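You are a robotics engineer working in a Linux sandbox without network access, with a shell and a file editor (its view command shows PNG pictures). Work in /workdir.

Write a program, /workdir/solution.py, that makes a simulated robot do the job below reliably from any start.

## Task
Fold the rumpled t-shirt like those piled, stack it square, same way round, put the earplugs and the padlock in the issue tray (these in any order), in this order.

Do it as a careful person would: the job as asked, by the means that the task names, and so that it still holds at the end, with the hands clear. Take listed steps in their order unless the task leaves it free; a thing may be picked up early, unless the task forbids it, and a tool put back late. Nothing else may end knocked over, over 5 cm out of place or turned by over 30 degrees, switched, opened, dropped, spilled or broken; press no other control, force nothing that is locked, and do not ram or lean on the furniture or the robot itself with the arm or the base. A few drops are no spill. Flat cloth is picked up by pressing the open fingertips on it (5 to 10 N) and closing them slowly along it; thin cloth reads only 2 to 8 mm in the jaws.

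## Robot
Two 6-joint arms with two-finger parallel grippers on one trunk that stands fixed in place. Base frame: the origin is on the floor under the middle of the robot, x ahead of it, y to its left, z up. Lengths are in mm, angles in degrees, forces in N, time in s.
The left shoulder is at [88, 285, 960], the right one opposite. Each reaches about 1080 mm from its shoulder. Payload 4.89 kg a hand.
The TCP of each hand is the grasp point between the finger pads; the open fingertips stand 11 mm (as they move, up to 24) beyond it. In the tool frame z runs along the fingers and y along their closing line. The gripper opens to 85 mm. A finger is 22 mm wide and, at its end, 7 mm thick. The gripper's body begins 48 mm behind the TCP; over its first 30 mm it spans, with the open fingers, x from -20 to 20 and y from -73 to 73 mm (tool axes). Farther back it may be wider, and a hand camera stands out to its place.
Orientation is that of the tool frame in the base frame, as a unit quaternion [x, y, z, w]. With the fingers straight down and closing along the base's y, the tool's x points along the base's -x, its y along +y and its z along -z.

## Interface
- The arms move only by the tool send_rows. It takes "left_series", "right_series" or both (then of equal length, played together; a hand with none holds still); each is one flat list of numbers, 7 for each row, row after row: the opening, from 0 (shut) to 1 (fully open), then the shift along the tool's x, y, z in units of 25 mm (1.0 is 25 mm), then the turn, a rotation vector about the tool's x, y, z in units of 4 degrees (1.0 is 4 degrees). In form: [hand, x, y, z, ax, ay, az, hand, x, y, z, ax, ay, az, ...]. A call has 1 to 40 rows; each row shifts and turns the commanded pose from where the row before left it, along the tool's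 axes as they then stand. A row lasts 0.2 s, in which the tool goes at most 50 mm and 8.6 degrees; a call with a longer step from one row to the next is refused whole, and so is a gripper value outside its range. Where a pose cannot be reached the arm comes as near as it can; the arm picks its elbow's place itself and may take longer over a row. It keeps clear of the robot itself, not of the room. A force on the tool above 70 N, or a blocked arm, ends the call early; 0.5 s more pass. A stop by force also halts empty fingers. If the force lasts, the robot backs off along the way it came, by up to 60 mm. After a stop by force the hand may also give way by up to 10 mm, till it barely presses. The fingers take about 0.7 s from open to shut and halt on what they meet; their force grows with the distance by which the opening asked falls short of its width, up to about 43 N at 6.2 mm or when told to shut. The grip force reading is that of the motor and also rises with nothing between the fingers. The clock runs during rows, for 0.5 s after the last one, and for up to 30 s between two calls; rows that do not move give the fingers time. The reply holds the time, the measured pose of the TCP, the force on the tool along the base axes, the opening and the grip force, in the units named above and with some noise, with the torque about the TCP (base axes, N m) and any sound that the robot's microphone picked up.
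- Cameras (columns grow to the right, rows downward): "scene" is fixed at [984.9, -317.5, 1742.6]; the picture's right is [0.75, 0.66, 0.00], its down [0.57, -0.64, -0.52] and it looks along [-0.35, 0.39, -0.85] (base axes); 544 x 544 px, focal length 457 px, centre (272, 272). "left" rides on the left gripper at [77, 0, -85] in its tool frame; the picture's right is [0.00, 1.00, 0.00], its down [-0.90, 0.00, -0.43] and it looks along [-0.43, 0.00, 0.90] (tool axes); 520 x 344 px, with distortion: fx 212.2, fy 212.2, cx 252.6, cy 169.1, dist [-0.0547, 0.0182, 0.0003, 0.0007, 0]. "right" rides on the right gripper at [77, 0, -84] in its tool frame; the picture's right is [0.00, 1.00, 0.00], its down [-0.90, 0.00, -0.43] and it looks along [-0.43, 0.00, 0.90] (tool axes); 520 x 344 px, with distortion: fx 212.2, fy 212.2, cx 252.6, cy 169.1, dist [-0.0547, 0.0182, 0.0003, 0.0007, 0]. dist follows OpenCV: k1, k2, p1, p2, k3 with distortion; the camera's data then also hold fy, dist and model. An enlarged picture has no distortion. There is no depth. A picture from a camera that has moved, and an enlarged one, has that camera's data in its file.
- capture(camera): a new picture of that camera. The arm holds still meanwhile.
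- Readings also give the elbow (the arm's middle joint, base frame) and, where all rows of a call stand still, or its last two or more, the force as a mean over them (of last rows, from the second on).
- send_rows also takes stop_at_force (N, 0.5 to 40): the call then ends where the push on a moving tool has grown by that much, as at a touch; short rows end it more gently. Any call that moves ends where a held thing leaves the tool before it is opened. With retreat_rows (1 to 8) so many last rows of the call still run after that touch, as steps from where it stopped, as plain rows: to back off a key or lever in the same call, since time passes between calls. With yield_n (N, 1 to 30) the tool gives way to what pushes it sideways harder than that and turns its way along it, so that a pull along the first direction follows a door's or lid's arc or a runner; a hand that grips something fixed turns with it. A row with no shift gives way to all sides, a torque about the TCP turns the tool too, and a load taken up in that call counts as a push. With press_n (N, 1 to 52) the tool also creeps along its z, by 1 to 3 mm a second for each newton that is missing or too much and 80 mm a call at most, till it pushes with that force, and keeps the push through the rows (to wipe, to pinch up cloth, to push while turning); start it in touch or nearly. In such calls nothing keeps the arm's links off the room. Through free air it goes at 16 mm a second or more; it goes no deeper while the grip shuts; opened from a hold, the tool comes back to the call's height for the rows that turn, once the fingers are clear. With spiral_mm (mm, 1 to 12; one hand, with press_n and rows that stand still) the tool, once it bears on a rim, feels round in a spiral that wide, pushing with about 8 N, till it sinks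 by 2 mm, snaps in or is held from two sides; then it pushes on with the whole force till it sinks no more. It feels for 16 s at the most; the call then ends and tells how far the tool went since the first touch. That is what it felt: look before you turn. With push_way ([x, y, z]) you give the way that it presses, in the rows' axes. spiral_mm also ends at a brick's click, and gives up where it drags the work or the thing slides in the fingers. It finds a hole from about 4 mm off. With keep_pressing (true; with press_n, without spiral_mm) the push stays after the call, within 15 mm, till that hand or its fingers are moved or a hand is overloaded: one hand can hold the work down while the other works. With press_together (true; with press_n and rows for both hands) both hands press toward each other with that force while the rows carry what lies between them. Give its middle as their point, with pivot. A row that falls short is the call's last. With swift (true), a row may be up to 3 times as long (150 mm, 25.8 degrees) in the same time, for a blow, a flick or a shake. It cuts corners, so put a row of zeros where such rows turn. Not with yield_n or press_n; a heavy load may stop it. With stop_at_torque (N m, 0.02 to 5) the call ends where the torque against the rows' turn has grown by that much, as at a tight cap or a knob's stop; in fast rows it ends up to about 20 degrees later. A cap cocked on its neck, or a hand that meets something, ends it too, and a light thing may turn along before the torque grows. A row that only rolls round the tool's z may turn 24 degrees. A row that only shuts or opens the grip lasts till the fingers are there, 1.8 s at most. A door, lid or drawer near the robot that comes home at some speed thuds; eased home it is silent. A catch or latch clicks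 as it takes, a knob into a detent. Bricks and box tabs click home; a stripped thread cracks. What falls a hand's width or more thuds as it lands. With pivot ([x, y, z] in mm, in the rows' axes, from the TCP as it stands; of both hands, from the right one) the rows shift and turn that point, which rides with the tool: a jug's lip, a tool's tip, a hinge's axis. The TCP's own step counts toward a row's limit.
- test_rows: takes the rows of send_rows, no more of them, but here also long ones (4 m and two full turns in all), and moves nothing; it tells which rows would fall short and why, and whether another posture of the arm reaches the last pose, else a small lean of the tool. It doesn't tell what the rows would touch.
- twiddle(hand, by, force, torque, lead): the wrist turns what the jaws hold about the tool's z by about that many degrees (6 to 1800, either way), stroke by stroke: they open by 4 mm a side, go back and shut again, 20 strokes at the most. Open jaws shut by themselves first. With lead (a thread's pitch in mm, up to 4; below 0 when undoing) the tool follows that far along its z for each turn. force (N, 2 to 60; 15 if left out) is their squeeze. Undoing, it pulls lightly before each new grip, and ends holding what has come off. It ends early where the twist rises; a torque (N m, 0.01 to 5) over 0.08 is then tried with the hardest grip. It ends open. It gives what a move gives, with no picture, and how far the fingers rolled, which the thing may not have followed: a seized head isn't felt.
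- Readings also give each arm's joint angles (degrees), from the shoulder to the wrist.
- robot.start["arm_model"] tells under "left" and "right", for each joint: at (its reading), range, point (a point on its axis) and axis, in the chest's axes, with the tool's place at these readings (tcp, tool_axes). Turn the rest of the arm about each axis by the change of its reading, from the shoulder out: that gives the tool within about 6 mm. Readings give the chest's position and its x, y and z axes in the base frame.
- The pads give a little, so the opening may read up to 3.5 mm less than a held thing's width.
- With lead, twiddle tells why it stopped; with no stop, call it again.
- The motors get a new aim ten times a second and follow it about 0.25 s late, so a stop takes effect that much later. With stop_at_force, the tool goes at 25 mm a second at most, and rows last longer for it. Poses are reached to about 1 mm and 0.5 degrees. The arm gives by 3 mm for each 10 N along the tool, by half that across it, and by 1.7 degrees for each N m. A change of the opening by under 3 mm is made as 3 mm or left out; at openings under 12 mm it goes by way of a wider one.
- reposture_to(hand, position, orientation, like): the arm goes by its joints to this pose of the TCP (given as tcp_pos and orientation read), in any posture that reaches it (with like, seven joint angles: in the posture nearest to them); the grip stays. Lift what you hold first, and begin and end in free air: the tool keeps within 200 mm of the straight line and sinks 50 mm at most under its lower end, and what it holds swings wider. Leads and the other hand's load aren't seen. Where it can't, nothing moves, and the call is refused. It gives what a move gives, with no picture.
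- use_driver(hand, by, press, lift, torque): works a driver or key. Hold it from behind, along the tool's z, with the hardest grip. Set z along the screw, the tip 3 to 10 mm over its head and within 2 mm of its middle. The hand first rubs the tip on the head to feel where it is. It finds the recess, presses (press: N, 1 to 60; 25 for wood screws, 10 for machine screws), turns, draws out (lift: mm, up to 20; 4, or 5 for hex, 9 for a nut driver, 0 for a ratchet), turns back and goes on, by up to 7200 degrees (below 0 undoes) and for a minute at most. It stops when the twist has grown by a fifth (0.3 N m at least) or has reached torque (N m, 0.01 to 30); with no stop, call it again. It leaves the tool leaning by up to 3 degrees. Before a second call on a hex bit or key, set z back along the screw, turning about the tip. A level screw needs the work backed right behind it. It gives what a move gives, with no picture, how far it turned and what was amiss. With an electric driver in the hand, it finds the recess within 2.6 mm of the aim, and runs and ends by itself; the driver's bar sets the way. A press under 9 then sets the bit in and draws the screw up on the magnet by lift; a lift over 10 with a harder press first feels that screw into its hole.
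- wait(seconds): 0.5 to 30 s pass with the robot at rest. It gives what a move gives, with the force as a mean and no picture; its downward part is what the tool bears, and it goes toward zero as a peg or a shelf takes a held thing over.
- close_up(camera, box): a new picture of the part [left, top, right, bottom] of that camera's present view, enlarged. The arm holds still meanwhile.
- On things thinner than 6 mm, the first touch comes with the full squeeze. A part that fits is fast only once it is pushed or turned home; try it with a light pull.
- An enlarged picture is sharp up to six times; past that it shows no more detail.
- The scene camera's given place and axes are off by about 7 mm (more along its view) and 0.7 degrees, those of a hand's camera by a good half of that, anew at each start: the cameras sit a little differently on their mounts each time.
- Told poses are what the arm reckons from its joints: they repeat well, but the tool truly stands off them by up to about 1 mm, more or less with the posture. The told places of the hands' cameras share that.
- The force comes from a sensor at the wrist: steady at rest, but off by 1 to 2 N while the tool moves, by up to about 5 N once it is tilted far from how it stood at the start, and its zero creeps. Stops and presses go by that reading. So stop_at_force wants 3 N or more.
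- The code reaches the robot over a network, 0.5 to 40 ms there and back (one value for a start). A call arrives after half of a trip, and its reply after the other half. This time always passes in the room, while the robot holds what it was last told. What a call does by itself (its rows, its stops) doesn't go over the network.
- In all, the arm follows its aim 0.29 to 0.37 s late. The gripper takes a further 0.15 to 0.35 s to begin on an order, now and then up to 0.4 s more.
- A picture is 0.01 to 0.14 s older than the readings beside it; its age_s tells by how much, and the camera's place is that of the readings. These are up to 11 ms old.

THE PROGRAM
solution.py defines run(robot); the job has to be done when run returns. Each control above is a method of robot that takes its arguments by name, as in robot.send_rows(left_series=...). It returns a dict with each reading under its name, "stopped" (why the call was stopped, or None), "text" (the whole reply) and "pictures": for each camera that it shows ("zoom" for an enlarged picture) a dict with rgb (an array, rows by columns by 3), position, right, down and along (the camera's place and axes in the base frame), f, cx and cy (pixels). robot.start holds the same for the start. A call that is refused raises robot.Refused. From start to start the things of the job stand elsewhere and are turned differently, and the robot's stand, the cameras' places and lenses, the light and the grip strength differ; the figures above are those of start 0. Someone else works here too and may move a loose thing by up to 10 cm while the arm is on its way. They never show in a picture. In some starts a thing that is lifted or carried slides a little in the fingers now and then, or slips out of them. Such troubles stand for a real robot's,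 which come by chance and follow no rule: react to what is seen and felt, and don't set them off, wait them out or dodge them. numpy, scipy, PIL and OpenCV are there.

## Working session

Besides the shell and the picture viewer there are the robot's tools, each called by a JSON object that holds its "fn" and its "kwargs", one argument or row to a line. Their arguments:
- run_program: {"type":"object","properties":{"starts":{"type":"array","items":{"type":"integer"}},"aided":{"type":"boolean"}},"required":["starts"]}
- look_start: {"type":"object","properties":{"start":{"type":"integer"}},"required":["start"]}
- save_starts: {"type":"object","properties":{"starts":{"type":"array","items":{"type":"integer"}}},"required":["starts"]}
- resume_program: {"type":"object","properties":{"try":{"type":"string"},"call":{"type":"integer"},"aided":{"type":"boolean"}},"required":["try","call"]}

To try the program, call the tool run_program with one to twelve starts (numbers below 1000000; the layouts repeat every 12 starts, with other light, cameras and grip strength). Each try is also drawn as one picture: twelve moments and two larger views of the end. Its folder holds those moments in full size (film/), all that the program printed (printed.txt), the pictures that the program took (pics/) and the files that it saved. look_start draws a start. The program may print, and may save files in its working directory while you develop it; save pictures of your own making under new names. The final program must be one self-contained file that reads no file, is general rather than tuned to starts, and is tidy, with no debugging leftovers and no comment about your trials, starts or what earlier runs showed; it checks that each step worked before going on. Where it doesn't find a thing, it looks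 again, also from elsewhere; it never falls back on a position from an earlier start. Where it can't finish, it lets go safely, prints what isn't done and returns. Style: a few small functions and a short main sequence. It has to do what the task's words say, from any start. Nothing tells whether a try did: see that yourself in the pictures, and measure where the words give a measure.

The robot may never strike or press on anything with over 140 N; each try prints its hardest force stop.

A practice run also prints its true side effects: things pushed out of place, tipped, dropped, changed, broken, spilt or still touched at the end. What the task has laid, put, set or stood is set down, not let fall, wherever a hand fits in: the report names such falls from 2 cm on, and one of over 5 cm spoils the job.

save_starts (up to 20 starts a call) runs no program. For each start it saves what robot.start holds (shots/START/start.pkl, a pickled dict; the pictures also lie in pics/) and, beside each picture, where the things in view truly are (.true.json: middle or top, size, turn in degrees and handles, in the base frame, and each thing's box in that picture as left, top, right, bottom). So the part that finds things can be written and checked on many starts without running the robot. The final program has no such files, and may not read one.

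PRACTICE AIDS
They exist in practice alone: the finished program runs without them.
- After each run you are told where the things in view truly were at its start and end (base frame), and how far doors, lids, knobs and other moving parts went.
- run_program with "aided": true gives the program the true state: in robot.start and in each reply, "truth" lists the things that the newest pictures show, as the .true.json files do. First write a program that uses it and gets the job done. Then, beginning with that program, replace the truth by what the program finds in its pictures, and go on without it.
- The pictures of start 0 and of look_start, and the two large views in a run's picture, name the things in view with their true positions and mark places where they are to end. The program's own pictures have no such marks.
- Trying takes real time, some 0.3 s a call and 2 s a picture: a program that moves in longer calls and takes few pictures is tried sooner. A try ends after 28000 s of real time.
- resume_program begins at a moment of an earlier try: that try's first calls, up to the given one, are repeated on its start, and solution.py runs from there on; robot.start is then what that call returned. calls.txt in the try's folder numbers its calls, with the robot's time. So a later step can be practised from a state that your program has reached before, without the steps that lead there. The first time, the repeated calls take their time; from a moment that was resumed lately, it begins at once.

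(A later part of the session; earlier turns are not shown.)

```bash
cd /workdir; for r in 024_start85 024_start93 024_start94 025_start97 025_start105 025_start106; do echo "=== $r"; grep -E "bench \(|far fold|laid2" runs/$r/log.txt | cut -c1-200; sed -n '/ packet (/,/== (fill_tray)/p' runs/$r/log.txt | grep -E "pile0|pile \[|turned|squeezed|push|packet" | grep -v "==" | cut -c1-150; done; grep -h "bench (" runs/025_*/log.txt | cut -c1-80
```

```text
=== 024_start85
#10 t=5.7 w=13 bench (674.0 -746.0 -190.0) (centre=([ 944., -510.]), yaw=0.0, length=354.0, width=286.0)
#124 t=199.1 w=1074 laid2 | l [975, 416, 776] F[-1, -4, 1] w3.6 g13.8 | r [975, -231, 776] F[-1, 4, 0] w3.2 g42.7
#130 t=205.5 w=1108 far fold ([1004.   94.] 90.9)
#171 t=280.8 w=1923 packet (centre=([850., 199.]), yaw=89.9, length=(366.0), width=(282.0))
    staged pile [967, -236, 768] -90.0
    staged pile0 [985, -244, 749] -93.0
#184 t=308.7 w=1966 squeezed | l [942, -78, 774] F[0, 7, 2] w26.0 g0.0 | r [939, -390, 773] F[-1, -6, 0] w25.7 g0.0
#185 t=316.2 w=1982 turned | l [698, -224, 774] F[-6, 0, 1] w26.0 g0.4 | r [998, -208, 774] F[6, 0, 2] w25.7 g0.2
    turned pile [844, -190, 769] 3.0
    turned pile0 [855, -173, 749] -3.0
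    stacked pile [844, -191, 769] 4.0
    stacked pile0 [855, -173, 749] -3.0
#204 t=361.6 w=2387 squeezed | l [704, -221, 774] F[-3, -1, 0] w25.2 g0.1 | r [1007, -211, 772] F[2, 1, 0] w26.0 g0.1
#205 t=369.1 w=2488 turned | l [939, -93, 773] F[-2, 9, 2] w25.2 g0.9 | r [933, -407, 774] F[0, -5, 2] w26.0 g0.8
#211 t=382.1 w=2505 push touch | l [689, 381, 1249] F[0, 1, 0] w84.8 g0.1 | r [1002, -65, 775] F[-3, 0, 3] w59.2 g0.0
#213 t=387.9 w=2555 pushed | l [689, 381, 1249] F[-1, 0, 0] w84.8 g0.1 | r [968, -356, 779] F[-1, 4, 3] w59.2 g0.2
    home pile [945, -505, 769] -93.0
    home pile0 [966, -507, 749] -95.0
=== 024_start93
#10 t=5.5 w=12 bench (678.0 -646.0 -160.0) (centre=([ 979., -383.]), yaw=8.7, length=355.5, width=288.6)
#127 t=229.1 w=1417 laid2 | l [979, 414, 777] F[-1, -3, 1] w4.4 g32.7 | r [979, -207, 776] F[-1, 3, 0] w3.2 g33.3
#133 t=235.5 w=1445 far fold ([1004.  149.] 90.5)
#176 t=320.1 w=2204 packet (centre=([846., 209.]), yaw=92.5, length=(377.0), width=(282.0))
    staged pile [973, -222, 767] -82.0
    staged pile0 [989, -218, 749] -84.0
#189 t=349.2 w=2239 squeezed | l [925, -78, 775] F[-1, 5, 0] w25.2 g0.0 | r [970, -385, 774] F[1, -6, -1] w25.2 g0.5
#190 t=356.8 w=2250 turned | l [714, -225, 774] F[-5, 1, 0] w25.2 g0.3 | r [1012, -198, 776] F[3, -2, 2] w24.8 g0.1
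    turned pile [861, -183, 769] 4.0
    turned pile0 [869, -164, 749] -2.0
    stacked pile [861, -183, 769] 4.0
    stacked pile0 [869, -164, 749] -2.0
#209 t=397.3 w=2557 squeezed | l [718, -217, 772] F[-6, 1, 0] w26.0 g0.1 | r [1025, -211, 775] F[4, -1, 2] w25.7 g0.0
#210 t=404.8 w=2678 turned | l [912, -102, 774] F[-1, 6, 0] w26.0 g0.3 | r [952, -409, 771] F[-1, -6, -1] w26.0 g0.2
#216 t=417.7 w=2709 push touch | l [691, 380, 1252] F[0, -1, 1] w85.2 g0.0 | r [912, -84, 763] F[-1, 0, 1] w59.2 g0.6
#218 t=421.4 w=2736 pushed | l [691, 380, 1252] F[0, 0, 1] w85.2 g0.1 | r [954, -229, 768] F[-1, 3, 1] w59.7 g0.2
#224 t=433.5 w=2746 push touch | l [689, 380, 1256] F[0, 1, 0] w85.2 g0.1 | r [1064, -595, 777] F[-2, -2, 2] w59.7 g0.1
#229 t=444.6 w=2753 push touch | l [691, 380, 1256] F[0, 0, 0] w85.2 g0.1 | r [1063, -597, 777] F[-2, -2, 1] w59.7 g0.2
#234 t=455.9 w=2760 push touch | l [691, 380, 1256] F[0, 0, 1] w85.2 g0.0 | r [1062, -597, 777] F[-2, -2, 1] w59.7 g0.1
#239 t=466.9 w=2766 push touch | l [689, 380, 1256] F[0, 0, 1] w85.2 g0.1 | r [1061, -596, 777] F[-2, -1, 1] w58.8 g0.2
#244 t=478.1 w=2773 push touch | l [689, 380, 1254] F[0, 0, 1] w85.2 g0.0 | r [1064, -595, 777] F[-2, -1, 1] w58.8 g0.3
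    end pile [1019, -369, 769] -72.0
    end pile0 [1035, -367, 749] -75.0
=== 024_start94
#10 t=5.8 w=10 bench (670.0 -558.0 -160.0) (centre=([1059., -280.]), yaw=3.3, length=360.4, width=293.2)
#118 t=201.1 w=1234 laid2 | l [973, 416, 778] F[-1, -4, 0] w3.5 g26.5 | r [972, -220, 776] F[0, 3, 0] w3.2 g26.6
#124 t=207.8 w=1271 far fold ([995.  54.] 89.9)
#167 t=291.3 w=2086 packet (centre=([839., 196.]), yaw=90.1, length=(368.1), width=(288.0))
    staged pile [972, -230, 768] -87.0
    staged pile0 [996, -249, 749] -89.0
#186 t=330.4 w=2138 squeezed | l [927, -87, 772] F[-2, 2, 0] w25.6 g0.1 | r [950, -396, 774] F[1, -2, 0] w25.3 g0.3
#187 t=337.9 w=2160 turned | l [691, -229, 774] F[-6, 2, 0] w25.6 g0.2 | r [990, -214, 774] F[6, -2, 3] w25.3 g0.2
    turned pile [838, -192, 769] 4.0
    turned pile0 [845, -172, 749] -2.0
    stacked pile [839, -196, 769] 3.0
    stacked pile0 [845, -173, 749] -2.0
#207 t=390.9 w=2573 squeezed | l [682, -225, 776] F[-3, 1, 0] w25.3 g0.8 | r [994, -216, 773] F[2, -1, 0] w25.6 g0.1
#208 t=398.5 w=2657 turned | l [937, -99, 772] F[-3, 7, 0] w25.6 g0.1 | r [938, -406, 772] F[2, -6, -1] w25.6 g0.2
#214 t=411.9 w=2684 push touch | l [686, 376, 1255] F[-1, 0, 0] w84.8 g0.1 | r [963, -43, 770] F[1, 0, 2] w58.9 g1.0
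#216 t=414.7 w=2700 pushed | l [686, 376, 1255] F[-1, 0, 0] w84.8 g0.1 | r [964, -124, 774] F[1, 3, 0] w58.9 g0.3
#222 t=428.4 w=2724 push touch | l [691, 380, 1255] F[-1, 0, 0] w84.8 g0.1 | r [733, -265, 760] F[0, 1, 2] w59.5 g0.0
#224 t=432.0 w=2749 pushed | l [691, 380, 1255] F[-1, 0, 0] w84.8 g0.2 | r [868, -265, 764] F[-3, 1, 3] w60.0 g0.2
    home pile [1065, -289, 769] -91.0
    home pile0 [995, -250, 749] -88.0
=== 025_start97
#10 t=5.5 w=9 bench (680.0 -756.0 -190.0) (centre=([ 944., -516.]), yaw=0.0, length=362.0, width=290.0)
#117 t=201.9 w=1131 laid2 | l [971, 415, 778] F[-1, -2, 0] w3.5 g21.0 | r [970, -221, 776] F[-1, 1, -1] w3.9 g20.8
#123 t=208.3 w=1152 far fold ([1001.   98.] 90.5)
#163 t=272.3 w=1608 packet (centre=([852., 203.]), yaw=89.5, length=(353.2), width=(268.0))
    staged pile [977, -225, 768] -90.0
    staged pile0 [994, -234, 749] -93.0
#176 t=302.1 w=1640 squeezed | l [949, -71, 774] F[0, 6, -1] w25.4 g0.2 | r [948, -383, 773] F[0, -6, -1] w25.4 g0.3
#177 t=309.6 w=1659 turned | l [701, -209, 774] F[-4, 2, 1] w25.7 g0.6 | r [997, -211, 784] F[5, -4, 2] w25.7 g1.6
    turned pile [858, -181, 769] -2.0
    turned pile0 [874, -162, 749] -13.0
    stacked pile [858, -181, 769] -2.0
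    stacked pile0 [874, -162, 749] -13.0
#206 t=369.8 w=2148 squeezed | l [713, -192, 773] F[-2, 0, 0] w26.1 g0.2 | r [1018, -221, 784] F[-1, -1, -2] w25.7 g0.0
#207 t=377.4 w=2229 turned | l [945, -94, 773] F[-2, 8, 1] w26.5 g0.0 | r [931, -404, 778] F[2, -4, 7] w25.7 g1.6
    back pile [969, -250, 769] -89.0
    back pile0 [1000, -258, 749] -93.0
#213 t=389.6 w=2245 push touch | l [689, 381, 1249] F[1, 0, 0] w85.0 g0.0 | r [962, -57, 770] F[0, 0, 0] w59.3 g0.2
#215 t=395.5 w=2292 pushed | l [689, 381, 1249] F[0, 0, 0] w85.0 g0.2 | r [945, -361, 775] F[-1, 1, 0] w59.3 g0.7
    back pile [997, -515, 769] -76.0
    back pile0 [1022, -488, 749] -78.0
    home pile [997, -515, 769] -76.0
    home pile0 [1022, -488, 749] -78.0
=== 025_start105
#10 t=5.6 w=11 bench (670.0 -646.0 -160.0) (centre=([ 972., -381.]), yaw=9.2, length=354.0, width=287.2)
#117 t=200.8 w=1169 laid2 | l [959, 416, 776] F[-1, -3, 1] w3.6 g40.9 | r [960, -239, 778] F[-1, 3, 0] w2.3 g40.9
#123 t=207.2 w=1199 far fold ([987. 178.] 89.3)
#166 t=300.2 w=1883 packet (centre=([836., 232.]), yaw=88.1, length=(365.0), width=(274.0))
    staged pile [969, -203, 768] -82.0
    staged pile0 [986, -199, 749] -84.0
#179 t=329.1 w=1915 squeezed | l [914, -57, 774] F[0, 6, 4] w25.6 g0.1 | r [959, -363, 772] F[2, -5, 0] w25.9 g0.2
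#180 t=337.0 w=1926 turned | l [674, -174, 773] F[-3, 1, 1] w25.6 g0.3 | r [972, -189, 782] F[4, -2, 6] w26.5 g5.1
    turned pile [827, -149, 769] -4.0
    turned pile0 [840, -139, 749] -12.0
    stacked pile [827, -152, 769] -4.0
    stacked pile0 [840, -140, 749] -12.0
#200 t=382.6 w=2234 squeezed | l [667, -175, 773] F[1, 1, 0] w25.2 g0.2 | r [973, -185, 780] F[4, 0, 4] w25.2 g0.5
#201 t=390.1 w=2327 turned | l [899, -94, 772] F[0, 3, 0] w25.2 g0.3 | r [947, -417, 771] F[1, 0, 0] w25.2 g0.1
    back pile [967, -239, 769] -72.0
    back pile0 [979, -237, 749] -74.0
#207 t=403.6 w=2342 push touch | l [689, 377, 1255] F[0, 0, 1] w85.1 g0.1 | r [902, -73, 761] F[1, 0, 2] w59.2 g0.0
#209 t=407.6 w=2369 pushed | l [689, 377, 1255] F[0, 0, 1] w85.1 g0.1 | r [953, -228, 766] F[0, 3, 2] w59.2 g0.7
    back pile [1014, -369, 769] -70.0
    back pile0 [1025, -370, 749] -72.0
    home pile [1014, -369, 769] -70.0
    home pile0 [1025, -370, 749] -72.0
=== 025_start106
#10 t=6.5 w=11 bench (678.0 -552.0 -160.0) (centre=([1068., -285.]), yaw=4.0, length=357.6, width=290.4)
#133 t=212.8 w=1176 laid2 | l [970, 416, 779] F[-1, -3, 1] w3.1 g37.8 | r [970, -244, 778] F[-1, 3, 1] w3.7 g37.4
#139 t=220.3 w=1208 far fold ([1002.  156.] 91.8)
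#184 t=300.2 w=1803 packet (centre=([853., 198.]), yaw=93.2, length=(371.1), width=(270.0))
    staged pile [976, -238, 768] -85.0
    staged pile0 [992, -239, 749] -87.0
#197 t=328.4 w=1830 squeezed | l [933, -96, 775] F[-2, 6, 0] w25.2 g0.1 | r [968, -406, 773] F[0, -6, 0] w25.5 g0.0
#198 t=335.9 w=1848 turned | l [730, -227, 773] F[-3, 3, 3] w25.2 g0.1 | r [1022, -211, 787] F[5, -2, 3] w25.5 g1.2
    turned pile [883, -192, 769] 1.0
    turned pile0 [906, -175, 749] -17.0
    stacked pile [883, -192, 769] 1.0
    stacked pile0 [906, -175, 749] -17.0
#10 t=5.6 w=11 bench (574.0 -752.0 -190.0) (centre=([ 894., -510.]), yaw=11.9, l
#10 t=5.4 w=10 bench (570.0 -550.0 -160.0) (centre=([ 859., -295.]), yaw=-1.6, l
#10 t=5.8 w=8 bench (620.0 -648.0 -160.0) (centre=([ 970., -407.]), yaw=-3.5, le
#10 t=5.4 w=11 bench (616.0 -604.0 -160.0) (centre=([ 912., -353.]), yaw=4.5, le
#10 t=6.3 w=13 bench (572.0 -650.0 -160.0) (centre=([ 892., -381.]), yaw=0.0, le
#10 t=5.6 w=11 bench (670.0 -646.0 -160.0) (centre=([ 972., -381.]), yaw=9.2, le
#10 t=6.5 w=11 bench (678.0 -552.0 -160.0) (centre=([1068., -285.]), yaw=4.0, le
#10 t=5.2 w=9 bench (568.0 -750.0 -190.0) (centre=([ 914., -518.]), yaw=13.8, le
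#10 t=5.5 w=7 bench (620.0 -610.0 -160.0) (centre=([ 934., -365.]), yaw=8.6, len
#10 t=5.5 w=9 bench (680.0 -756.0 -190.0) (centre=([ 944., -516.]), yaw=0.0, len
#10 t=5.5 w=8 bench (622.0 -746.0 -190.0) (centre=([ 919., -490.]), yaw=-7.5, le
#10 t=5.7 w=9 bench (572.0 -652.0 -160.0) (centre=([ 917., -398.]), yaw=4.3, len
```

```bash
cd /workdir; python3 dev/fin.py 025 home 4
```

```text
96 top 812.0 open 0.3 neck [170.  -1.] corners [[139, -159], [-180, -146], [-160, 133], [165, 133]] hem [[85, -101], [133, 19]] low slab [ 22. -12.] 4.0
97 top 819.0 open 0.28 neck [139.   9.] corners [[107, -154], [-166, -136], [-185, 126], [103, 169]] hem [[114, -65], [110, 40]] low slab [ 31. -20.] -2.0
98 top 817.0 open 0.29 neck [163.   2.] corners [[125, -155], [-164, -145], [-160, 130], [140, 151]] hem [[119, -100], [155, 56]] low slab [18. -7.] -1.0
99 top 815.0 open 0.3 neck [178.  12.] corners [[156, -131], [-167, -133], [-167, 139], [173, 132]] hem [[113, -72], [125, 42]] low slab [16. -3.] -1.0
100 top 811.0 open 0.3 neck [165. -26.] corners [[153, -145], [-180, -140], [-170, 130], [155, 134]] hem [[114, -72], [110, 56]] low slab [12. -0.] 0.0
101 top 819.0 open 0.29 neck [155. -42.] corners [[147, -149], [-166, -134], [-178, 144], [143, 150]] hem [[109, -53], [72, 45]] low slab [16.  5.] -2.0
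102 top 818.0 open 0.3 neck [175.  16.] corners [[-151, -136], [-159, 141], [146, 156], [165, -132]] hem [[128, -63], [133, 61]] low slab [15. -9.] 1.0
103 top 815.0 open 0.3 neck [158.  -9.] corners [[128, -151], [-176, -136], [-180, 144], [148, 131]] hem [[108, -61], [106, 62]] low slab [14. -9.] 0.0
104 top 816.0 open 0.3 neck [170. -23.] corners [[-177, -132], [-164, 141], [156, 134], [137, -161]] hem [[105, -86], [119, 47]] low slab [21. -5.] 5.0
105 top 834.0 open 0.3 neck [174.   6.] corners [[113, -145], [-186, -134], [-175, 147], [143, 130]] hem [[107, -52], [113, 52]] low slab [10.  5.] -2.0
107 top 830.0 open 0.29 neck [162. -33.] corners [[114, -152], [-201, -132], [-183, 149], [122, 135]] hem [[105, -36], [109, 41]] low slab [7. 9.] -1.0
```

```bash
cd /workdir; python3 dev/st.py 025 fold2,packet 6 1.6 96,97,102,105,106,107; cat dev/drift.py
```

```text
import sys,glob,re,numpy as np,os
def nums(s): return [float(v) for v in re.findall(r'-?\d+\.?\d*',s)]
for d in sorted(glob.glob(f'/workdir/runs/{sys.argv[1]}_*'),key=lambda p:int(re.findall(r'\d+',p)[-1])):
    L=open(d+'/log.txt').read().split('\n'); g=lambda k:next((nums(l.split(k,1)[1]) for l in L if k in l),None)
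    s=g(' strip (')
    if not s: continue
    c=np.array(s[:2]); a=np.radians(s[2]); u=np.array([np.cos(a),np.sin(a)]); v=np.array([u[1],-u[0]])
    loc=lambda q:'(%4.0f %4.0f)'%((np.array(q[:2])-c)@u,(np.array(q[:2])-c)@v)
    print(os.path.basename(d)[9:],'strip',s[2:], 'packet',g(' packet ('))
    for st in ('fold2','hang3','packet'):
        t=g(st+' own')
        if t: print('   %-7s'%st,'hem',loc(t[0:]),loc(t[3:]),'sleeve',loc(t[6:]),loc(t[9:]),'neck',loc(t[12:]),*([loc(t[i:]) for i in (17,20,23,26)] if len(t)>20 else []))
    i=[k for k,l in enumerate(L) if ' strip (' in l][0]
    for l in L[i:i+14]:
        if re.search('shut|again|carried',l):
            n=nums(l.split('|',1)[1]); print('      ',l.split('|')[0].split()[-1],'far',loc(n[0:]),n[2],'F',n[3:6],'w',n[6],n[7],'near',loc(n[8:]),n[10],'F',n[11:14],'w',n[14],n[15])
        if 'park_items' in l: break
```

View /workdir/pics/t.png

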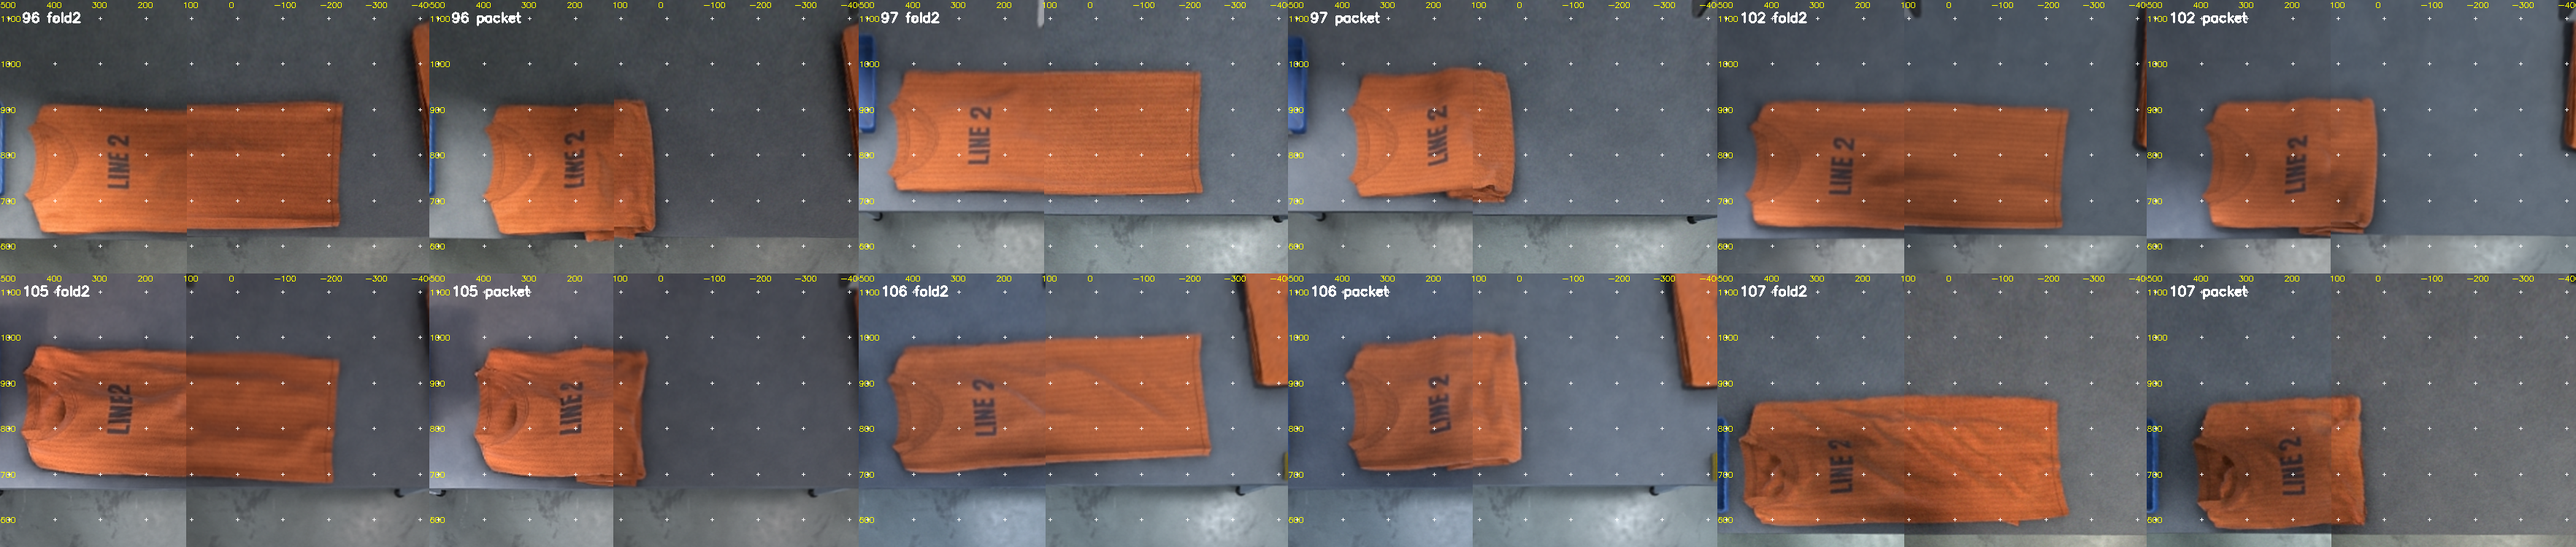

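```bash
cd /workdir; python3 dev/drift.py 025 | cut -c1-175 | grep -v hang3 | grep -v carried
```

```text
96 strip [91.3, 677.3, 274.0] packet [770.0, 211.0, 91.3, 362.1, 274.0]
   fold2   hem (-308  -65) (-337   37) sleeve ( 212  -74) ( 221   33) neck ( 338   24)
   packet  hem ( -19  -82) ( -54   35) sleeve ( 151  -74) ( 161   33) neck ( 276   22) ( 265  146) ( 261 -132) ( -68 -142) ( -61  135)
       shut far (  -4  103) 769.0 F [0.0, 0.0, 7.0] w 4.0 29.7 near ( -13 -119) 770.0 F [-2.0, 0.0, 8.0] w 4.0 30.0
97 strip [89.5, 668.9, 268.0] packet [852.0, 203.0, 89.5, 353.2, 268.0]
   fold2   hem (-330  -43) (-327   41) sleeve ( 210  -60) ( 193   13) neck ( 329  -23)
   packet  hem ( -56  -61) ( -50   35) sleeve ( 147  -63) ( 131   10) neck ( 262  -31) ( 241  128) ( 255 -149) ( -62 -152) ( -68  113)
       shut far (  -9  101) 770.0 F [1.0, 3.0, 8.0] w 3.9 20.7 near ( -15 -113) 769.0 F [-3.0, 1.0, 7.0] w 4.3 20.4
98 strip [89.1, 680.5, 274.0] packet [789.0, 175.0, 89.1, 367.8, 274.0]
   fold2   hem (-327  -84) (-338   41) sleeve ( 185 -101) ( 199   36) neck ( 326   10)
   packet  hem ( -36  -92) ( -60   52) sleeve ( 128 -100) ( 140   35) neck ( 267   11) ( 272  120) ( 239 -142) ( -73 -135) ( -51  149)
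       shut far (  -5  102) 770.0 F [1.0, 0.0, 8.0] w 6.5 5.4 near ( -12 -119) 769.0 F [-1.0, 0.0, 8.0] w 7.2 9.8
       again far (  -5  102) 771.0 F [0.0, -1.0, 2.0] w 3.2 8.0 near ( -12 -120) 771.0 F [0.0, 1.0, 2.0] w 4.3 34.7
99 strip [87.5, 672.5, 272.0] packet [742.0, 210.0, 87.5, 370.1, 272.0]
   fold2   hem (-330  -68) (-332   45) sleeve ( 192  -93) ( 194   39) neck ( 332    5)
   packet  hem ( -51  -72) ( -51   45) sleeve ( 137  -89) ( 138   43) neck ( 274   13) ( 263 -121) ( -78 -135) ( -79  130) ( 268  132)
       shut far ( -11  103) 770.0 F [-1.0, 0.0, 7.0] w 6.8 13.0 near ( -16 -116) 768.0 F [-1.0, 1.0, 8.0] w 3.5 37.0
100 strip [89.8, 666.5, 270.0] packet [742.0, 179.0, 89.8, 361.6, 270.0]
   fold2   hem (-339  -61) (-316   58) sleeve ( 211  -61) ( 195   22) neck ( 327  -19)
   packet  hem ( -56  -66) ( -43   61) sleeve ( 151  -58) ( 132   25) neck ( 266  -11) ( 250  142) ( 262 -131) ( -83 -137) ( -81  131)
       shut far ( -15  101) 770.0 F [1.0, 1.0, 8.0] w 2.7 11.1 near ( -17 -115) 769.0 F [0.0, 2.0, 9.0] w 7.2 8.5
       again far ( -15  101) 770.0 F [0.0, 0.0, 2.0] w 1.9 38.2 near ( -17 -116) 770.0 F [1.0, 1.0, 1.0] w 5.7 37.8
       shut far ( -15  101) 769.0 F [-2.0, -1.0, 8.0] w 6.5 23.9 near ( -17 -116) 770.0 F [1.0, 1.0, 0.0] w 5.7 37.5
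101 strip [91.2, 666.9, 278.0] packet [727.0, 220.0, 91.2, 362.5, 278.0]
   fold2   hem (-336  -52) (-305   30) sleeve ( 226  -29) ( 185   19) neck ( 329  -30)
   packet  hem ( -49  -68) ( -16   34) sleeve ( 167  -28) ( 125   21) neck ( 268  -31) ( 252  147) ( 264 -137) ( -75 -142) ( -81  145)
       shut far ( -13  107) 769.0 F [0.0, 1.0, 8.0] w 2.4 42.2 near ( -20 -119) 770.0 F [1.0, -3.0, 8.0] w 4.9 12.0
       again far ( -13  107) 769.0 F [0.0, 1.0, 8.0] w 2.4 41.5 near ( -21 -119) 771.0 F [1.0, 0.0, 2.0] w 3.5 41.6
       shut far ( -14  106) 770.0 F [0.0, 1.0, 8.0] w 6.6 23.9 near ( -21 -119) 771.0 F [2.0, 0.0, 2.0] w 3.5 41.4
102 strip [89.1, 681.2, 272.0] packet [780.0, 203.0, 89.1, 368.7, 272.0]
   fold2   hem (-314  -50) (-333   49) sleeve ( 199  -63) ( 203   36) neck ( 328    8)
   packet  hem ( -37  -68) ( -50   53) sleeve ( 140  -61) ( 147   38) neck ( 270    8) ( 263 -133) ( -48 -155) ( -60  141) ( 253  131)
       shut far (  -4  103) 769.0 F [0.0, 0.0, 6.0] w 4.4 22.8 near ( -10 -117) 770.0 F [-2.0, -2.0, 8.0] w 3.2 23.1
103 strip [88.6, 672.0, 274.0] packet [775.0, 214.0, 88.6, 363.7, 274.0]
   fold2   hem (-335  -58) (-320   48) sleeve ( 208  -68) ( 191   37) neck ( 331   -4)
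   packet  hem ( -43  -71) ( -30   52) sleeve ( 152  -67) ( 134   39) neck ( 273   -2) ( 258  141) ( 259 -135) ( -77 -137) ( -70  140)
       shut far ( -10  102) 769.0 F [1.0, 1.0, 8.0] w 6.4 5.1 near ( -15 -118) 768.0 F [0.0, -3.0, 7.0] w 3.5 12.7
       again far ( -10  102) 770.0 F [0.0, 0.0, 1.0] w 4.1 13.0 near ( -14 -119) 769.0 F [0.0, -2.0, 0.0] w 4.1 9.3
104 strip [89.8, 668.5, 274.0] packet [730.0, 186.0, 89.8, 360.2, 274.0]
   fold2   hem (-329  -66) (-331   59) sleeve ( 205  -58) ( 203   29) neck ( 330   -2)
   packet  hem ( -46  -76) ( -57   56) sleeve ( 143  -57) ( 142   30) neck ( 266   -6) ( 247  143) ( 249 -139) ( -79 -137) ( -74  140)
       shut far ( -12  105) 770.0 F [-1.0, -1.0, 7.0] w 4.5 7.5 near ( -17 -118) 769.0 F [-1.0, -1.0, 7.0] w 4.5 29.8
       again far ( -12  105) 772.0 F [-1.0, 0.0, 0.0] w 3.2 10.3 near ( -17 -118) 769.0 F [-2.0, -1.0, 7.0] w 4.5 30.2
105 strip [88.1, 677.2, 274.0] packet [836.0, 232.0, 88.1, 365.0, 274.0]
   fold2   hem (-324  -48) (-324   33) sleeve ( 187  -76) ( 194   -6) neck ( 337    8)
   packet  hem ( -51  -62) ( -57   41) sleeve ( 133  -76) ( 144   -8) neck ( 288    5) ( 265 -121) ( -76 -139) ( -70  139) ( 265  130)
       shut far ( -10  102) 768.0 F [0.0, 2.0, 8.0] w 4.9 9.4 near ( -12 -119) 768.0 F [-1.0, 2.0, 8.0] w 4.3 7.3
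       again far ( -10  102) 769.0 F [1.0, 0.0, 2.0] w 3.6 14.2 near ( -11 -119) 768.0 F [-1.0, 1.0, 2.0] w 3.6 14.0
106 strip [93.2, 679.4, 270.0] packet [853.0, 198.0, 93.2, 371.1, 270.0]
   fold2   hem (-323  -61) (-327   42) sleeve ( 203  -61) ( 208   30) neck ( 332   -5)
   packet  hem ( -35  -58) ( -27   65) sleeve ( 144  -57) ( 146   33) neck ( 271    1) ( 241  146) ( 265 -131) ( -79 -135) ( -77  131)
       shut far (  -9  102) 769.0 F [0.0, -1.0, 8.0] w 2.7 14.2 near ( -10 -117) 769.0 F [0.0, -1.0, 9.0] w 4.1 14.6
       shut far (  -8  101) 769.0 F [0.0, -2.0, 8.0] w 6.8 21.7 near ( -10 -117) 770.0 F [1.0, -1.0, 3.0] w 4.1 13.9
107 strip [90.9, 695.8, 274.0] packet [729.0, 229.0, 90.9, 365.1, 274.0]
   fold2   hem (-325  -31) (-316   33) sleeve ( 191  -49) ( 195   -2) neck ( 342  -20)
   packet  hem ( -55  -30) ( -45   51) sleeve ( 139  -49) ( 144   -3) neck ( 289  -24) ( 260  120) ( 253 -141) ( -64 -139) ( -59  138)
       shut far (   0  105) 768.0 F [1.0, -1.0, 8.0] w 3.6 32.5 near (  -4 -120) 768.0 F [0.0, 0.0, 8.0] w 6.0 3.4
       again far (   0  105) 768.0 F [0.0, -1.0, 8.0] w 3.6 32.2 near (  -4 -119) 768.0 F [0.0, 2.0, 3.0] w 3.6 9.4
```

```bash
cd /workdir; for s in 96 97 98 99 100 101 102 103 104 105 106 107; do echo "=== $s"; sed -n '/== (stack)/,/== (check_stack)/p' runs/025_start$s/log.txt | grep -E "shut|again|slid" | cut -d' ' -f4- | cut -c1-150; done
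```

```text
=== 96
shut | l [659, 49, 772] F[-2, 0, 7] w5.9 g18.1 | r [878, 48, 772] F[-2, 0, 5] w2.0 g29.7
slid | l [662, -337, 816] F[0, 1, 1] w5.0 g29.9 | r [886, -343, 822] F[-1, 2, 0] w2.3 g29.9
=== 97
shut | l [740, 48, 775] F[-1, 0, 7] w3.5 g20.8 | r [948, 41, 772] F[-3, -2, 4] w2.7 g21.0
shut | l [740, 48, 776] F[1, 0, 2] w3.5 g21.0 | r [951, 42, 770] F[-4, -1, 5] w2.0 g20.5
shut | l [740, 48, 777] F[1, 0, 1] w3.1 g21.2 | r [952, 43, 771] F[-4, -1, 5] w3.5 g21.0
slid | l [736, -334, 820] F[2, 1, -1] w3.1 g20.7 | r [956, -366, 822] F[-1, 1, -1] w3.5 g20.2
=== 98
shut | l [674, 14, 773] F[0, 0, 8] w5.9 g5.7 | r [890, 5, 770] F[-2, 0, 6] w2.3 g34.4
again | l [673, 15, 776] F[2, 0, 2] w3.6 g34.6 | r [890, 5, 770] F[-2, 0, 7] w2.3 g34.4
slid | l [661, -363, 817] F[1, 2, 2] w3.6 g34.5 | r [884, -378, 820] F[0, 1, 0] w2.3 g34.8
=== 99
shut | l [625, 51, 772] F[0, 1, 5] w3.5 g36.3 | r [835, 36, 772] F[-1, 0, 6] w3.5 g37.2
slid | l [599, -326, 817] F[1, 1, 1] w3.3 g36.5 | r [821, -348, 823] F[-1, 1, 2] w3.5 g36.5
=== 100
shut | l [628, 21, 776] F[-2, 0, 7] w7.2 g9.8 | r [842, 16, 774] F[-2, 0, 7] w5.7 g6.9
again | l [628, 20, 778] F[-2, -1, 2] w5.3 g37.5 | r [841, 16, 776] F[-1, 0, 1] w3.0 g37.5
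slid | l [620, -362, 815] F[-2, 1, 2] w4.9 g37.2 | r [840, -376, 820] F[0, 1, -1] w3.0 g37.4
=== 101
shut | l [617, 57, 774] F[-2, 1, 6] w2.1 g42.4 | r [833, 60, 774] F[-1, -1, 6] w7.7 g18.1
shut | l [620, 56, 771] F[-1, 3, 6] w2.4 g42.1 | r [833, 60, 775] F[0, -1, 4] w7.3 g17.6
shut | l [622, 56, 772] F[0, 1, 6] w3.5 g41.7 | r [833, 60, 776] F[0, -1, 2] w7.3 g17.5
slid | l [617, -327, 816] F[2, 0, 1] w3.5 g42.0 | r [845, -336, 825] F[-2, 0, 0] w7.3 g16.9
=== 102
shut | l [664, 41, 771] F[-1, 0, 5] w2.3 g22.7 | r [878, 33, 772] F[-2, -2, 7] w3.6 g22.7
slid | l [652, -335, 818] F[0, 1, 1] w2.3 g23.1 | r [874, -352, 821] F[0, 1, 1] w3.6 g22.6
=== 103
shut | l [653, 58, 775] F[-2, 2, 5] w2.3 g32.6 | r [873, 45, 772] F[-2, -1, 6] w3.5 g33.1
shut | l [655, 58, 772] F[-1, 1, 7] w4.1 g33.6 | r [873, 45, 773] F[0, -1, 2] w3.5 g32.7
slid | l [643, -324, 814] F[0, 3, 3] w3.5 g32.1 | r [866, -340, 824] F[-1, 1, -1] w3.5 g32.7
=== 104
shut | l [614, 28, 776] F[-4, 1, 5] w6.1 g9.3 | r [833, 21, 774] F[-3, 0, 7] w3.2 g29.6
again | l [614, 28, 778] F[-1, 0, 0] w4.8 g29.3 | r [833, 21, 774] F[-3, 0, 6] w3.2 g29.8
slid | l [608, -354, 817] F[-2, 2, 0] w4.8 g29.5 | r [833, -368, 821] F[-1, 2, 1] w3.2 g29.7
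=== 105
shut | l [715, 78, 772] F[0, 4, 9] w6.5 g7.7 | r [927, 63, 770] F[-2, 2, 6] w3.6 g40.8
again | l [715, 79, 773] F[1, 2, 2] w4.0 g40.2 | r [927, 63, 770] F[-2, 2, 6] w3.6 g40.8
slid | l [696, -303, 817] F[2, 4, 0] w4.0 g40.6 | r [923, -322, 822] F[0, 1, 0] w3.6 g40.5
=== 106
shut | l [750, 29, 771] F[-1, 2, 5] w2.4 g37.7 | r [956, 34, 773] F[-2, 0, 6] w4.8 g37.7
slid | l [775, -353, 812] F[1, 2, -1] w2.4 g38.3 | r [999, -381, 824] F[-1, 1, 1] w4.8 g38.2
=== 107
shut | l [614, 66, 771] F[1, 4, 9] w6.8 g12.0 | r [833, 63, 771] F[-2, 2, 8] w6.8 g11.5
again | l [613, 66, 773] F[2, 2, 0] w6.0 g14.4 | r [832, 63, 773] F[-1, 2, 2] w4.4 g32.2
slid | l [616, -323, 817] F[2, 3, -3] w4.8 g31.7 | r [842, -330, 822] F[0, 2, 0] w4.4 g31.2
```

```bash
cd /workdir; cat dev/st.py; cat dev/shoulder.py; python3 dev/st.py 025 spread 4 1.0 - 540,1120,60,520
```

```text
import sys,glob,os,re; sys.path.insert(0,'/workdir/dev')
from vis import *
# usage: st.py run stages cols scale [starts] [x0,x1,y0,y1] : top view at the look that precedes the k-th scene picture; stage = name in the log
run=sys.argv[1]; stages=sys.argv[2].split(','); cols=int(sys.argv[3]); s=float(sys.argv[4])
only=[int(i) for i in sys.argv[5].split(',')] if len(sys.argv)>5 and sys.argv[5]!='-' else None
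a=(*([int(v) for v in sys.argv[6].split(',')] if len(sys.argv)>6 else (540,1140,-420,520)),s)
Z={'stacked':790,'home':790,'packet':755,'fold2':750}
ims=[]
for d in sorted(glob.glob(f'/workdir/runs/{run}_*'),key=lambda p:int(re.findall(r'\d+',p)[-1])):
    if only and int(re.findall(r'\d+',d)[-1]) not in only: continue
    fs=sorted(glob.glob(d+'/pics/*.png'),key=lambda f:int(os.path.basename(f).split('_')[0]))
    prs=[(f,g) for f,g in zip(fs,fs[1:]) if f.endswith('left.png') and g.endswith('right.png') and not os.path.basename(f).startswith('000')]
    L=open(d+'/log.txt').read().split('\n'); row=[]
    for st in stages:
        name,_,nth=st.partition(':')
        hits=[i for i,l in enumerate(L) if l.strip().startswith(name+' own')]
        if len(hits)<=int(nth or 0): row.append(np.zeros((10,10,3),np.uint8)); continue
        n=next((int(l[1:].split()[0]) for l in L[hits[int(nth or 0)]:] if l.startswith('#')),9999)
        k=sum(1 for l in open(d+'/calls.txt') if l.split()[0].isdigit() and int(l.split()[0])<n and ('capture' in l or 'close_up' in l))
        taken=[f for f in fs if not os.path.basename(f).startswith('000')][:k]
        f,g=[p for p in prs if p[1] in taken][-1]
        P,Q=load(f),load(g); z=Z.get(name,744)
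        A,B=ortho(P,z,*a),ortho(Q,z,*a)
        c=max(0,int((a[3]-(P['position'][1]+Q['position'][1])/2)/s)); A[:,c:]=B[:,c:]
        im=grid(A,*a); cv2.putText(im,os.path.basename(d)[9:]+' '+name,(30,30),0,.6,(255,255,255),2); row.append(im)
    if any(len(r)>10 for r in row): ims+=row
sheet(ims,cols,'/workdir/pics/t.png',1)
import sys,glob,os,re,pickle; sys.path.insert(0,'/workdir/dev')
from vis import *
nums=lambda t:[float(v) for v in re.findall(r'-?\d+\.?\d*',t)]
ims=[]; rows=[]
for run in sys.argv[1].split(','):
  for d in sorted(glob.glob(f'/workdir/runs/{run}_*'),key=lambda p:int(re.findall(r'\d+',p)[-1])):
    L=open(d+'/log.txt').read().split('\n')
    try:
        i=next(j for j,l in enumerate(L) if l.strip().startswith('spread own')); S=nums(L[i])
        n=next(int(l[1:].split()[0]) for l in L[i:] if l.startswith('#'))
        shut=next(l for l in L[i:] if ' shut ' in l); p=nums(shut.split('| l')[1])[:2]; w=nums(shut.split('| l')[1].split('w')[1])[0]
        F=nums(next(l for l in L if l.strip().startswith('fold1 own')).split('own')[1]); ff=nums(next(l for l in L if 'far fold' in l).split('far fold')[1])
        feat=nums(next(l for l in L[i:] if ' tip ' in l).split(' tip ')[1])
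    except StopIteration: continue
    a=np.radians(ff[2]-90); dist=-(np.array(F[12:14])-ff[:2])@[np.cos(a),np.sin(a)]
    fs=sorted(glob.glob(d+'/pics/*.png'),key=lambda f:int(os.path.basename(f).split('_')[0]))
    k=sum(1 for l in open(d+'/calls.txt') if l.split()[0].isdigit() and int(l.split()[0])<n and ('capture' in l or 'close_up' in l))
    taken=[f for f in fs if not os.path.basename(f).startswith('000')][:k]
    f=[f for f in taken if f.endswith('left.png')][-1]; g=[f for f in taken if f.endswith('right.png')][-1]
    s=1.5; box=(p[0]-200,p[0]+280,p[1]-330,p[1]+70,s)
    im=np.ascontiguousarray(ortho(load(f),744,*box)); px=lambda x,y:(int((box[3]-y)/s),int((box[1]-x)/s))
    cv2.drawMarker(im,px(*p),(0,255,0),cv2.MARKER_CROSS,9,1); cv2.drawMarker(im,px(p[0]+134-dist,p[1]),(255,255,0),cv2.MARKER_TILTED_CROSS,7,1)
    cv2.circle(im,px(*S[12:14]),3,(0,255,255),1)
    cv2.putText(im,f'{os.path.basename(d)[9:]} d{dist:.0f} w{w}',(5,16),0,.5,(255,255,255),1); ims.append(im)
    rows.append((os.path.basename(d),f,g,p,dist,feat,S))
    print(os.path.basename(d),'d',round(dist),'pinch',p,'ideal-tip',round(p[0]+134-dist-feat[0]),'-armpit',round(p[0]+134-dist-feat[1]),'-corner',round(p[0]+134-dist-feat[2]),'-neck',round(p[0]+134-dist-S[12]))
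pickle.dump(rows,open('/tmp/shoulder.pkl','wb'))
sheet(ims,6,'/workdir/pics/t.png',1)
```

View /workdir/pics/t.png

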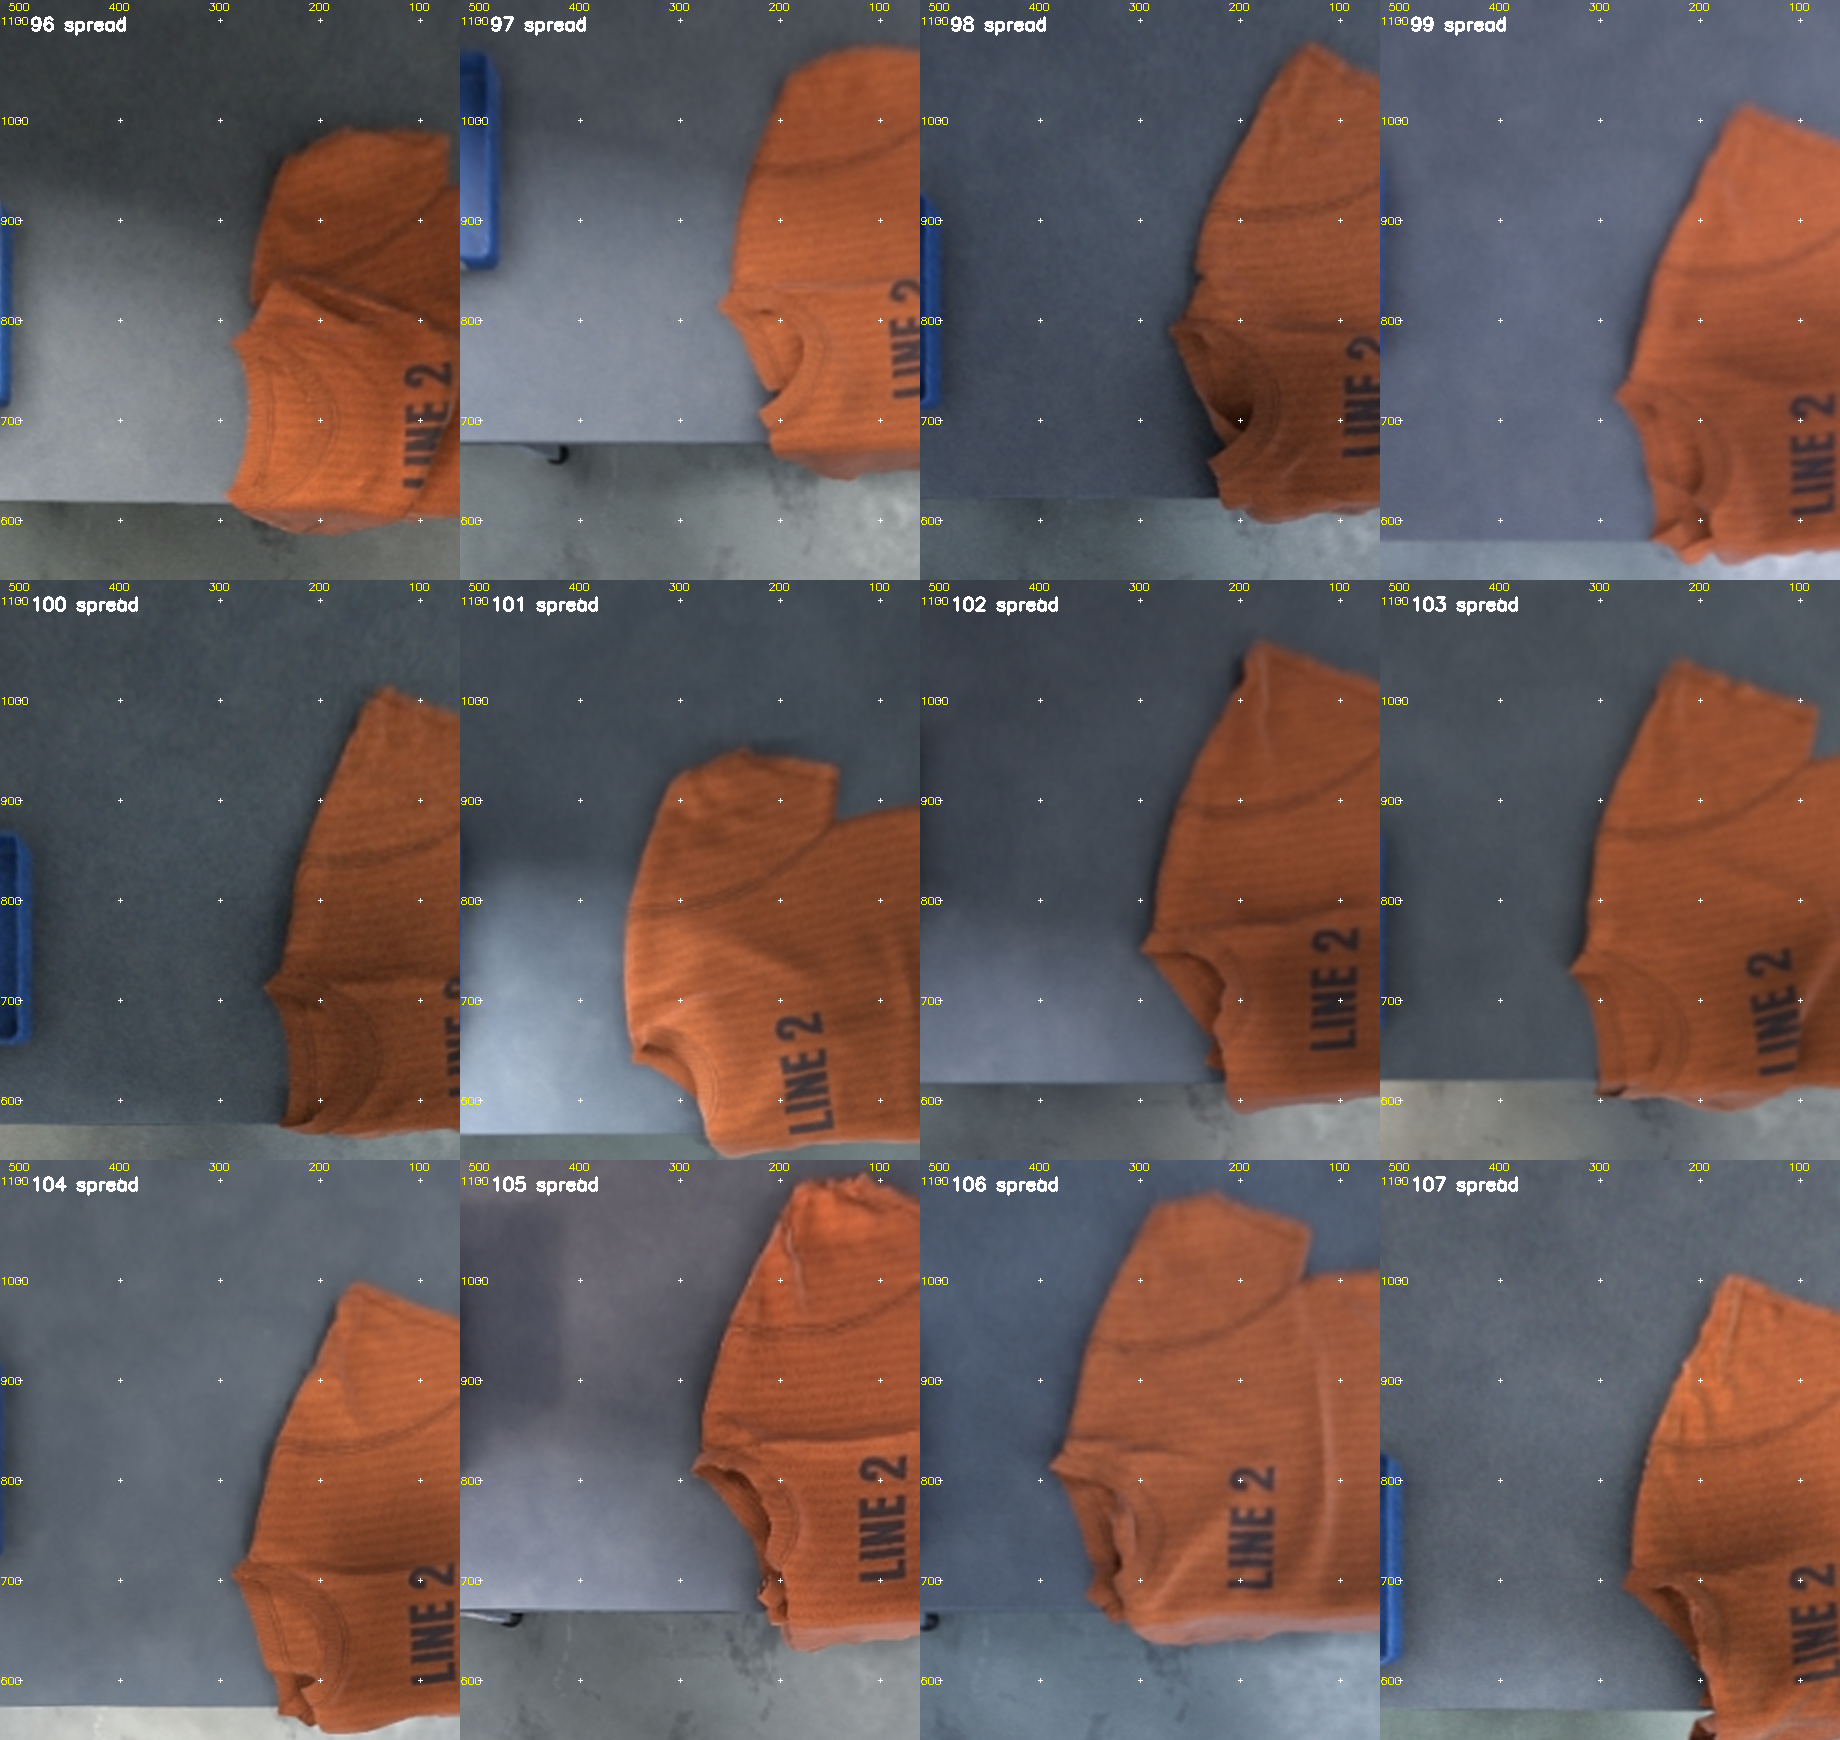

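```bash
cd /workdir; python3 dev/shoulder.py 024,025
```

```text
024_start84 d 128 pinch [813.0, 298.0] ideal-tip -233 -armpit -149 -corner -159 -neck 116
024_start85 d 134 pinch [876.0, 246.0] ideal-tip -204 -armpit -152 -corner -166 -neck 121
024_start86 d 151 pinch [818.0, 209.0] ideal-tip -257 -armpit -155 -corner -165 -neck 104
024_start87 d 151 pinch [772.0, 265.0] ideal-tip -255 -armpit -159 -corner -163 -neck 105
024_start88 d 129 pinch [780.0, 204.0] ideal-tip -231 -armpit -139 -corner -139 -neck 120
024_start89 d 147 pinch [772.0, 349.0] ideal-tip -255 -armpit -165 -corner -181 -neck 121
024_start90 d 114 pinch [786.0, 343.0] ideal-tip -218 -armpit -144 -corner -174 -neck 146
024_start91 d 142 pinch [828.0, 312.0] ideal-tip -234 -armpit -170 -corner -196 -neck 125
024_start92 d 128 pinch [766.0, 292.0] ideal-tip -226 -armpit -146 -corner -154 -neck 142
024_start93 d 137 pinch [858.0, 232.0] ideal-tip -229 -armpit -153 -corner -157 -neck 125
024_start94 d 129 pinch [845.0, 323.0] ideal-tip -196 -armpit -146 -corner -154 -neck 130
024_start95 d 118 pinch [745.0, 212.0] ideal-tip -233 -armpit -143 -corner -171 -neck 127
025_start96 d 105 pinch [804.0, 240.0] ideal-tip -155 -armpit -123 -corner -129 -neck 129
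025_start97 d 148 pinch [882.0, 221.0] ideal-tip -204 -armpit -166 -corner -192 -neck 130
025_start98 d 116 pinch [806.0, 233.0] ideal-tip -250 -armpit -134 -corner -130 -neck 110
025_start99 d 120 pinch [754.0, 243.0] ideal-tip -244 -armpit -138 -corner -146 -neck 122
025_start100 d 139 pinch [767.0, 208.0] ideal-tip -248 -armpit -156 -corner -170 -neck 122
025_start101 d 161 pinch [746.0, 328.0] ideal-tip -229 -armpit -181 -corner -221 -neck 119
025_start102 d 127 pinch [814.0, 256.0] ideal-tip -233 -armpit -147 -corner -153 -neck 130
025_start103 d 135 pinch [792.0, 288.0] ideal-tip -245 -armpit -155 -corner -169 -neck 127
025_start104 d 125 pinch [758.0, 240.0] ideal-tip -227 -armpit -141 -corner -155 -neck 135
025_start105 d 133 pinch [863.0, 251.0] ideal-tip -238 -armpit -150 -corner -154 -neck 116
025_start106 d 133 pinch [858.0, 348.0] ideal-tip -225 -armpit -149 -corner -165 -neck 115
025_start107 d 148 pinch [765.0, 241.0] ideal-tip -253 -armpit -165 -corner -181 -neck 113
```

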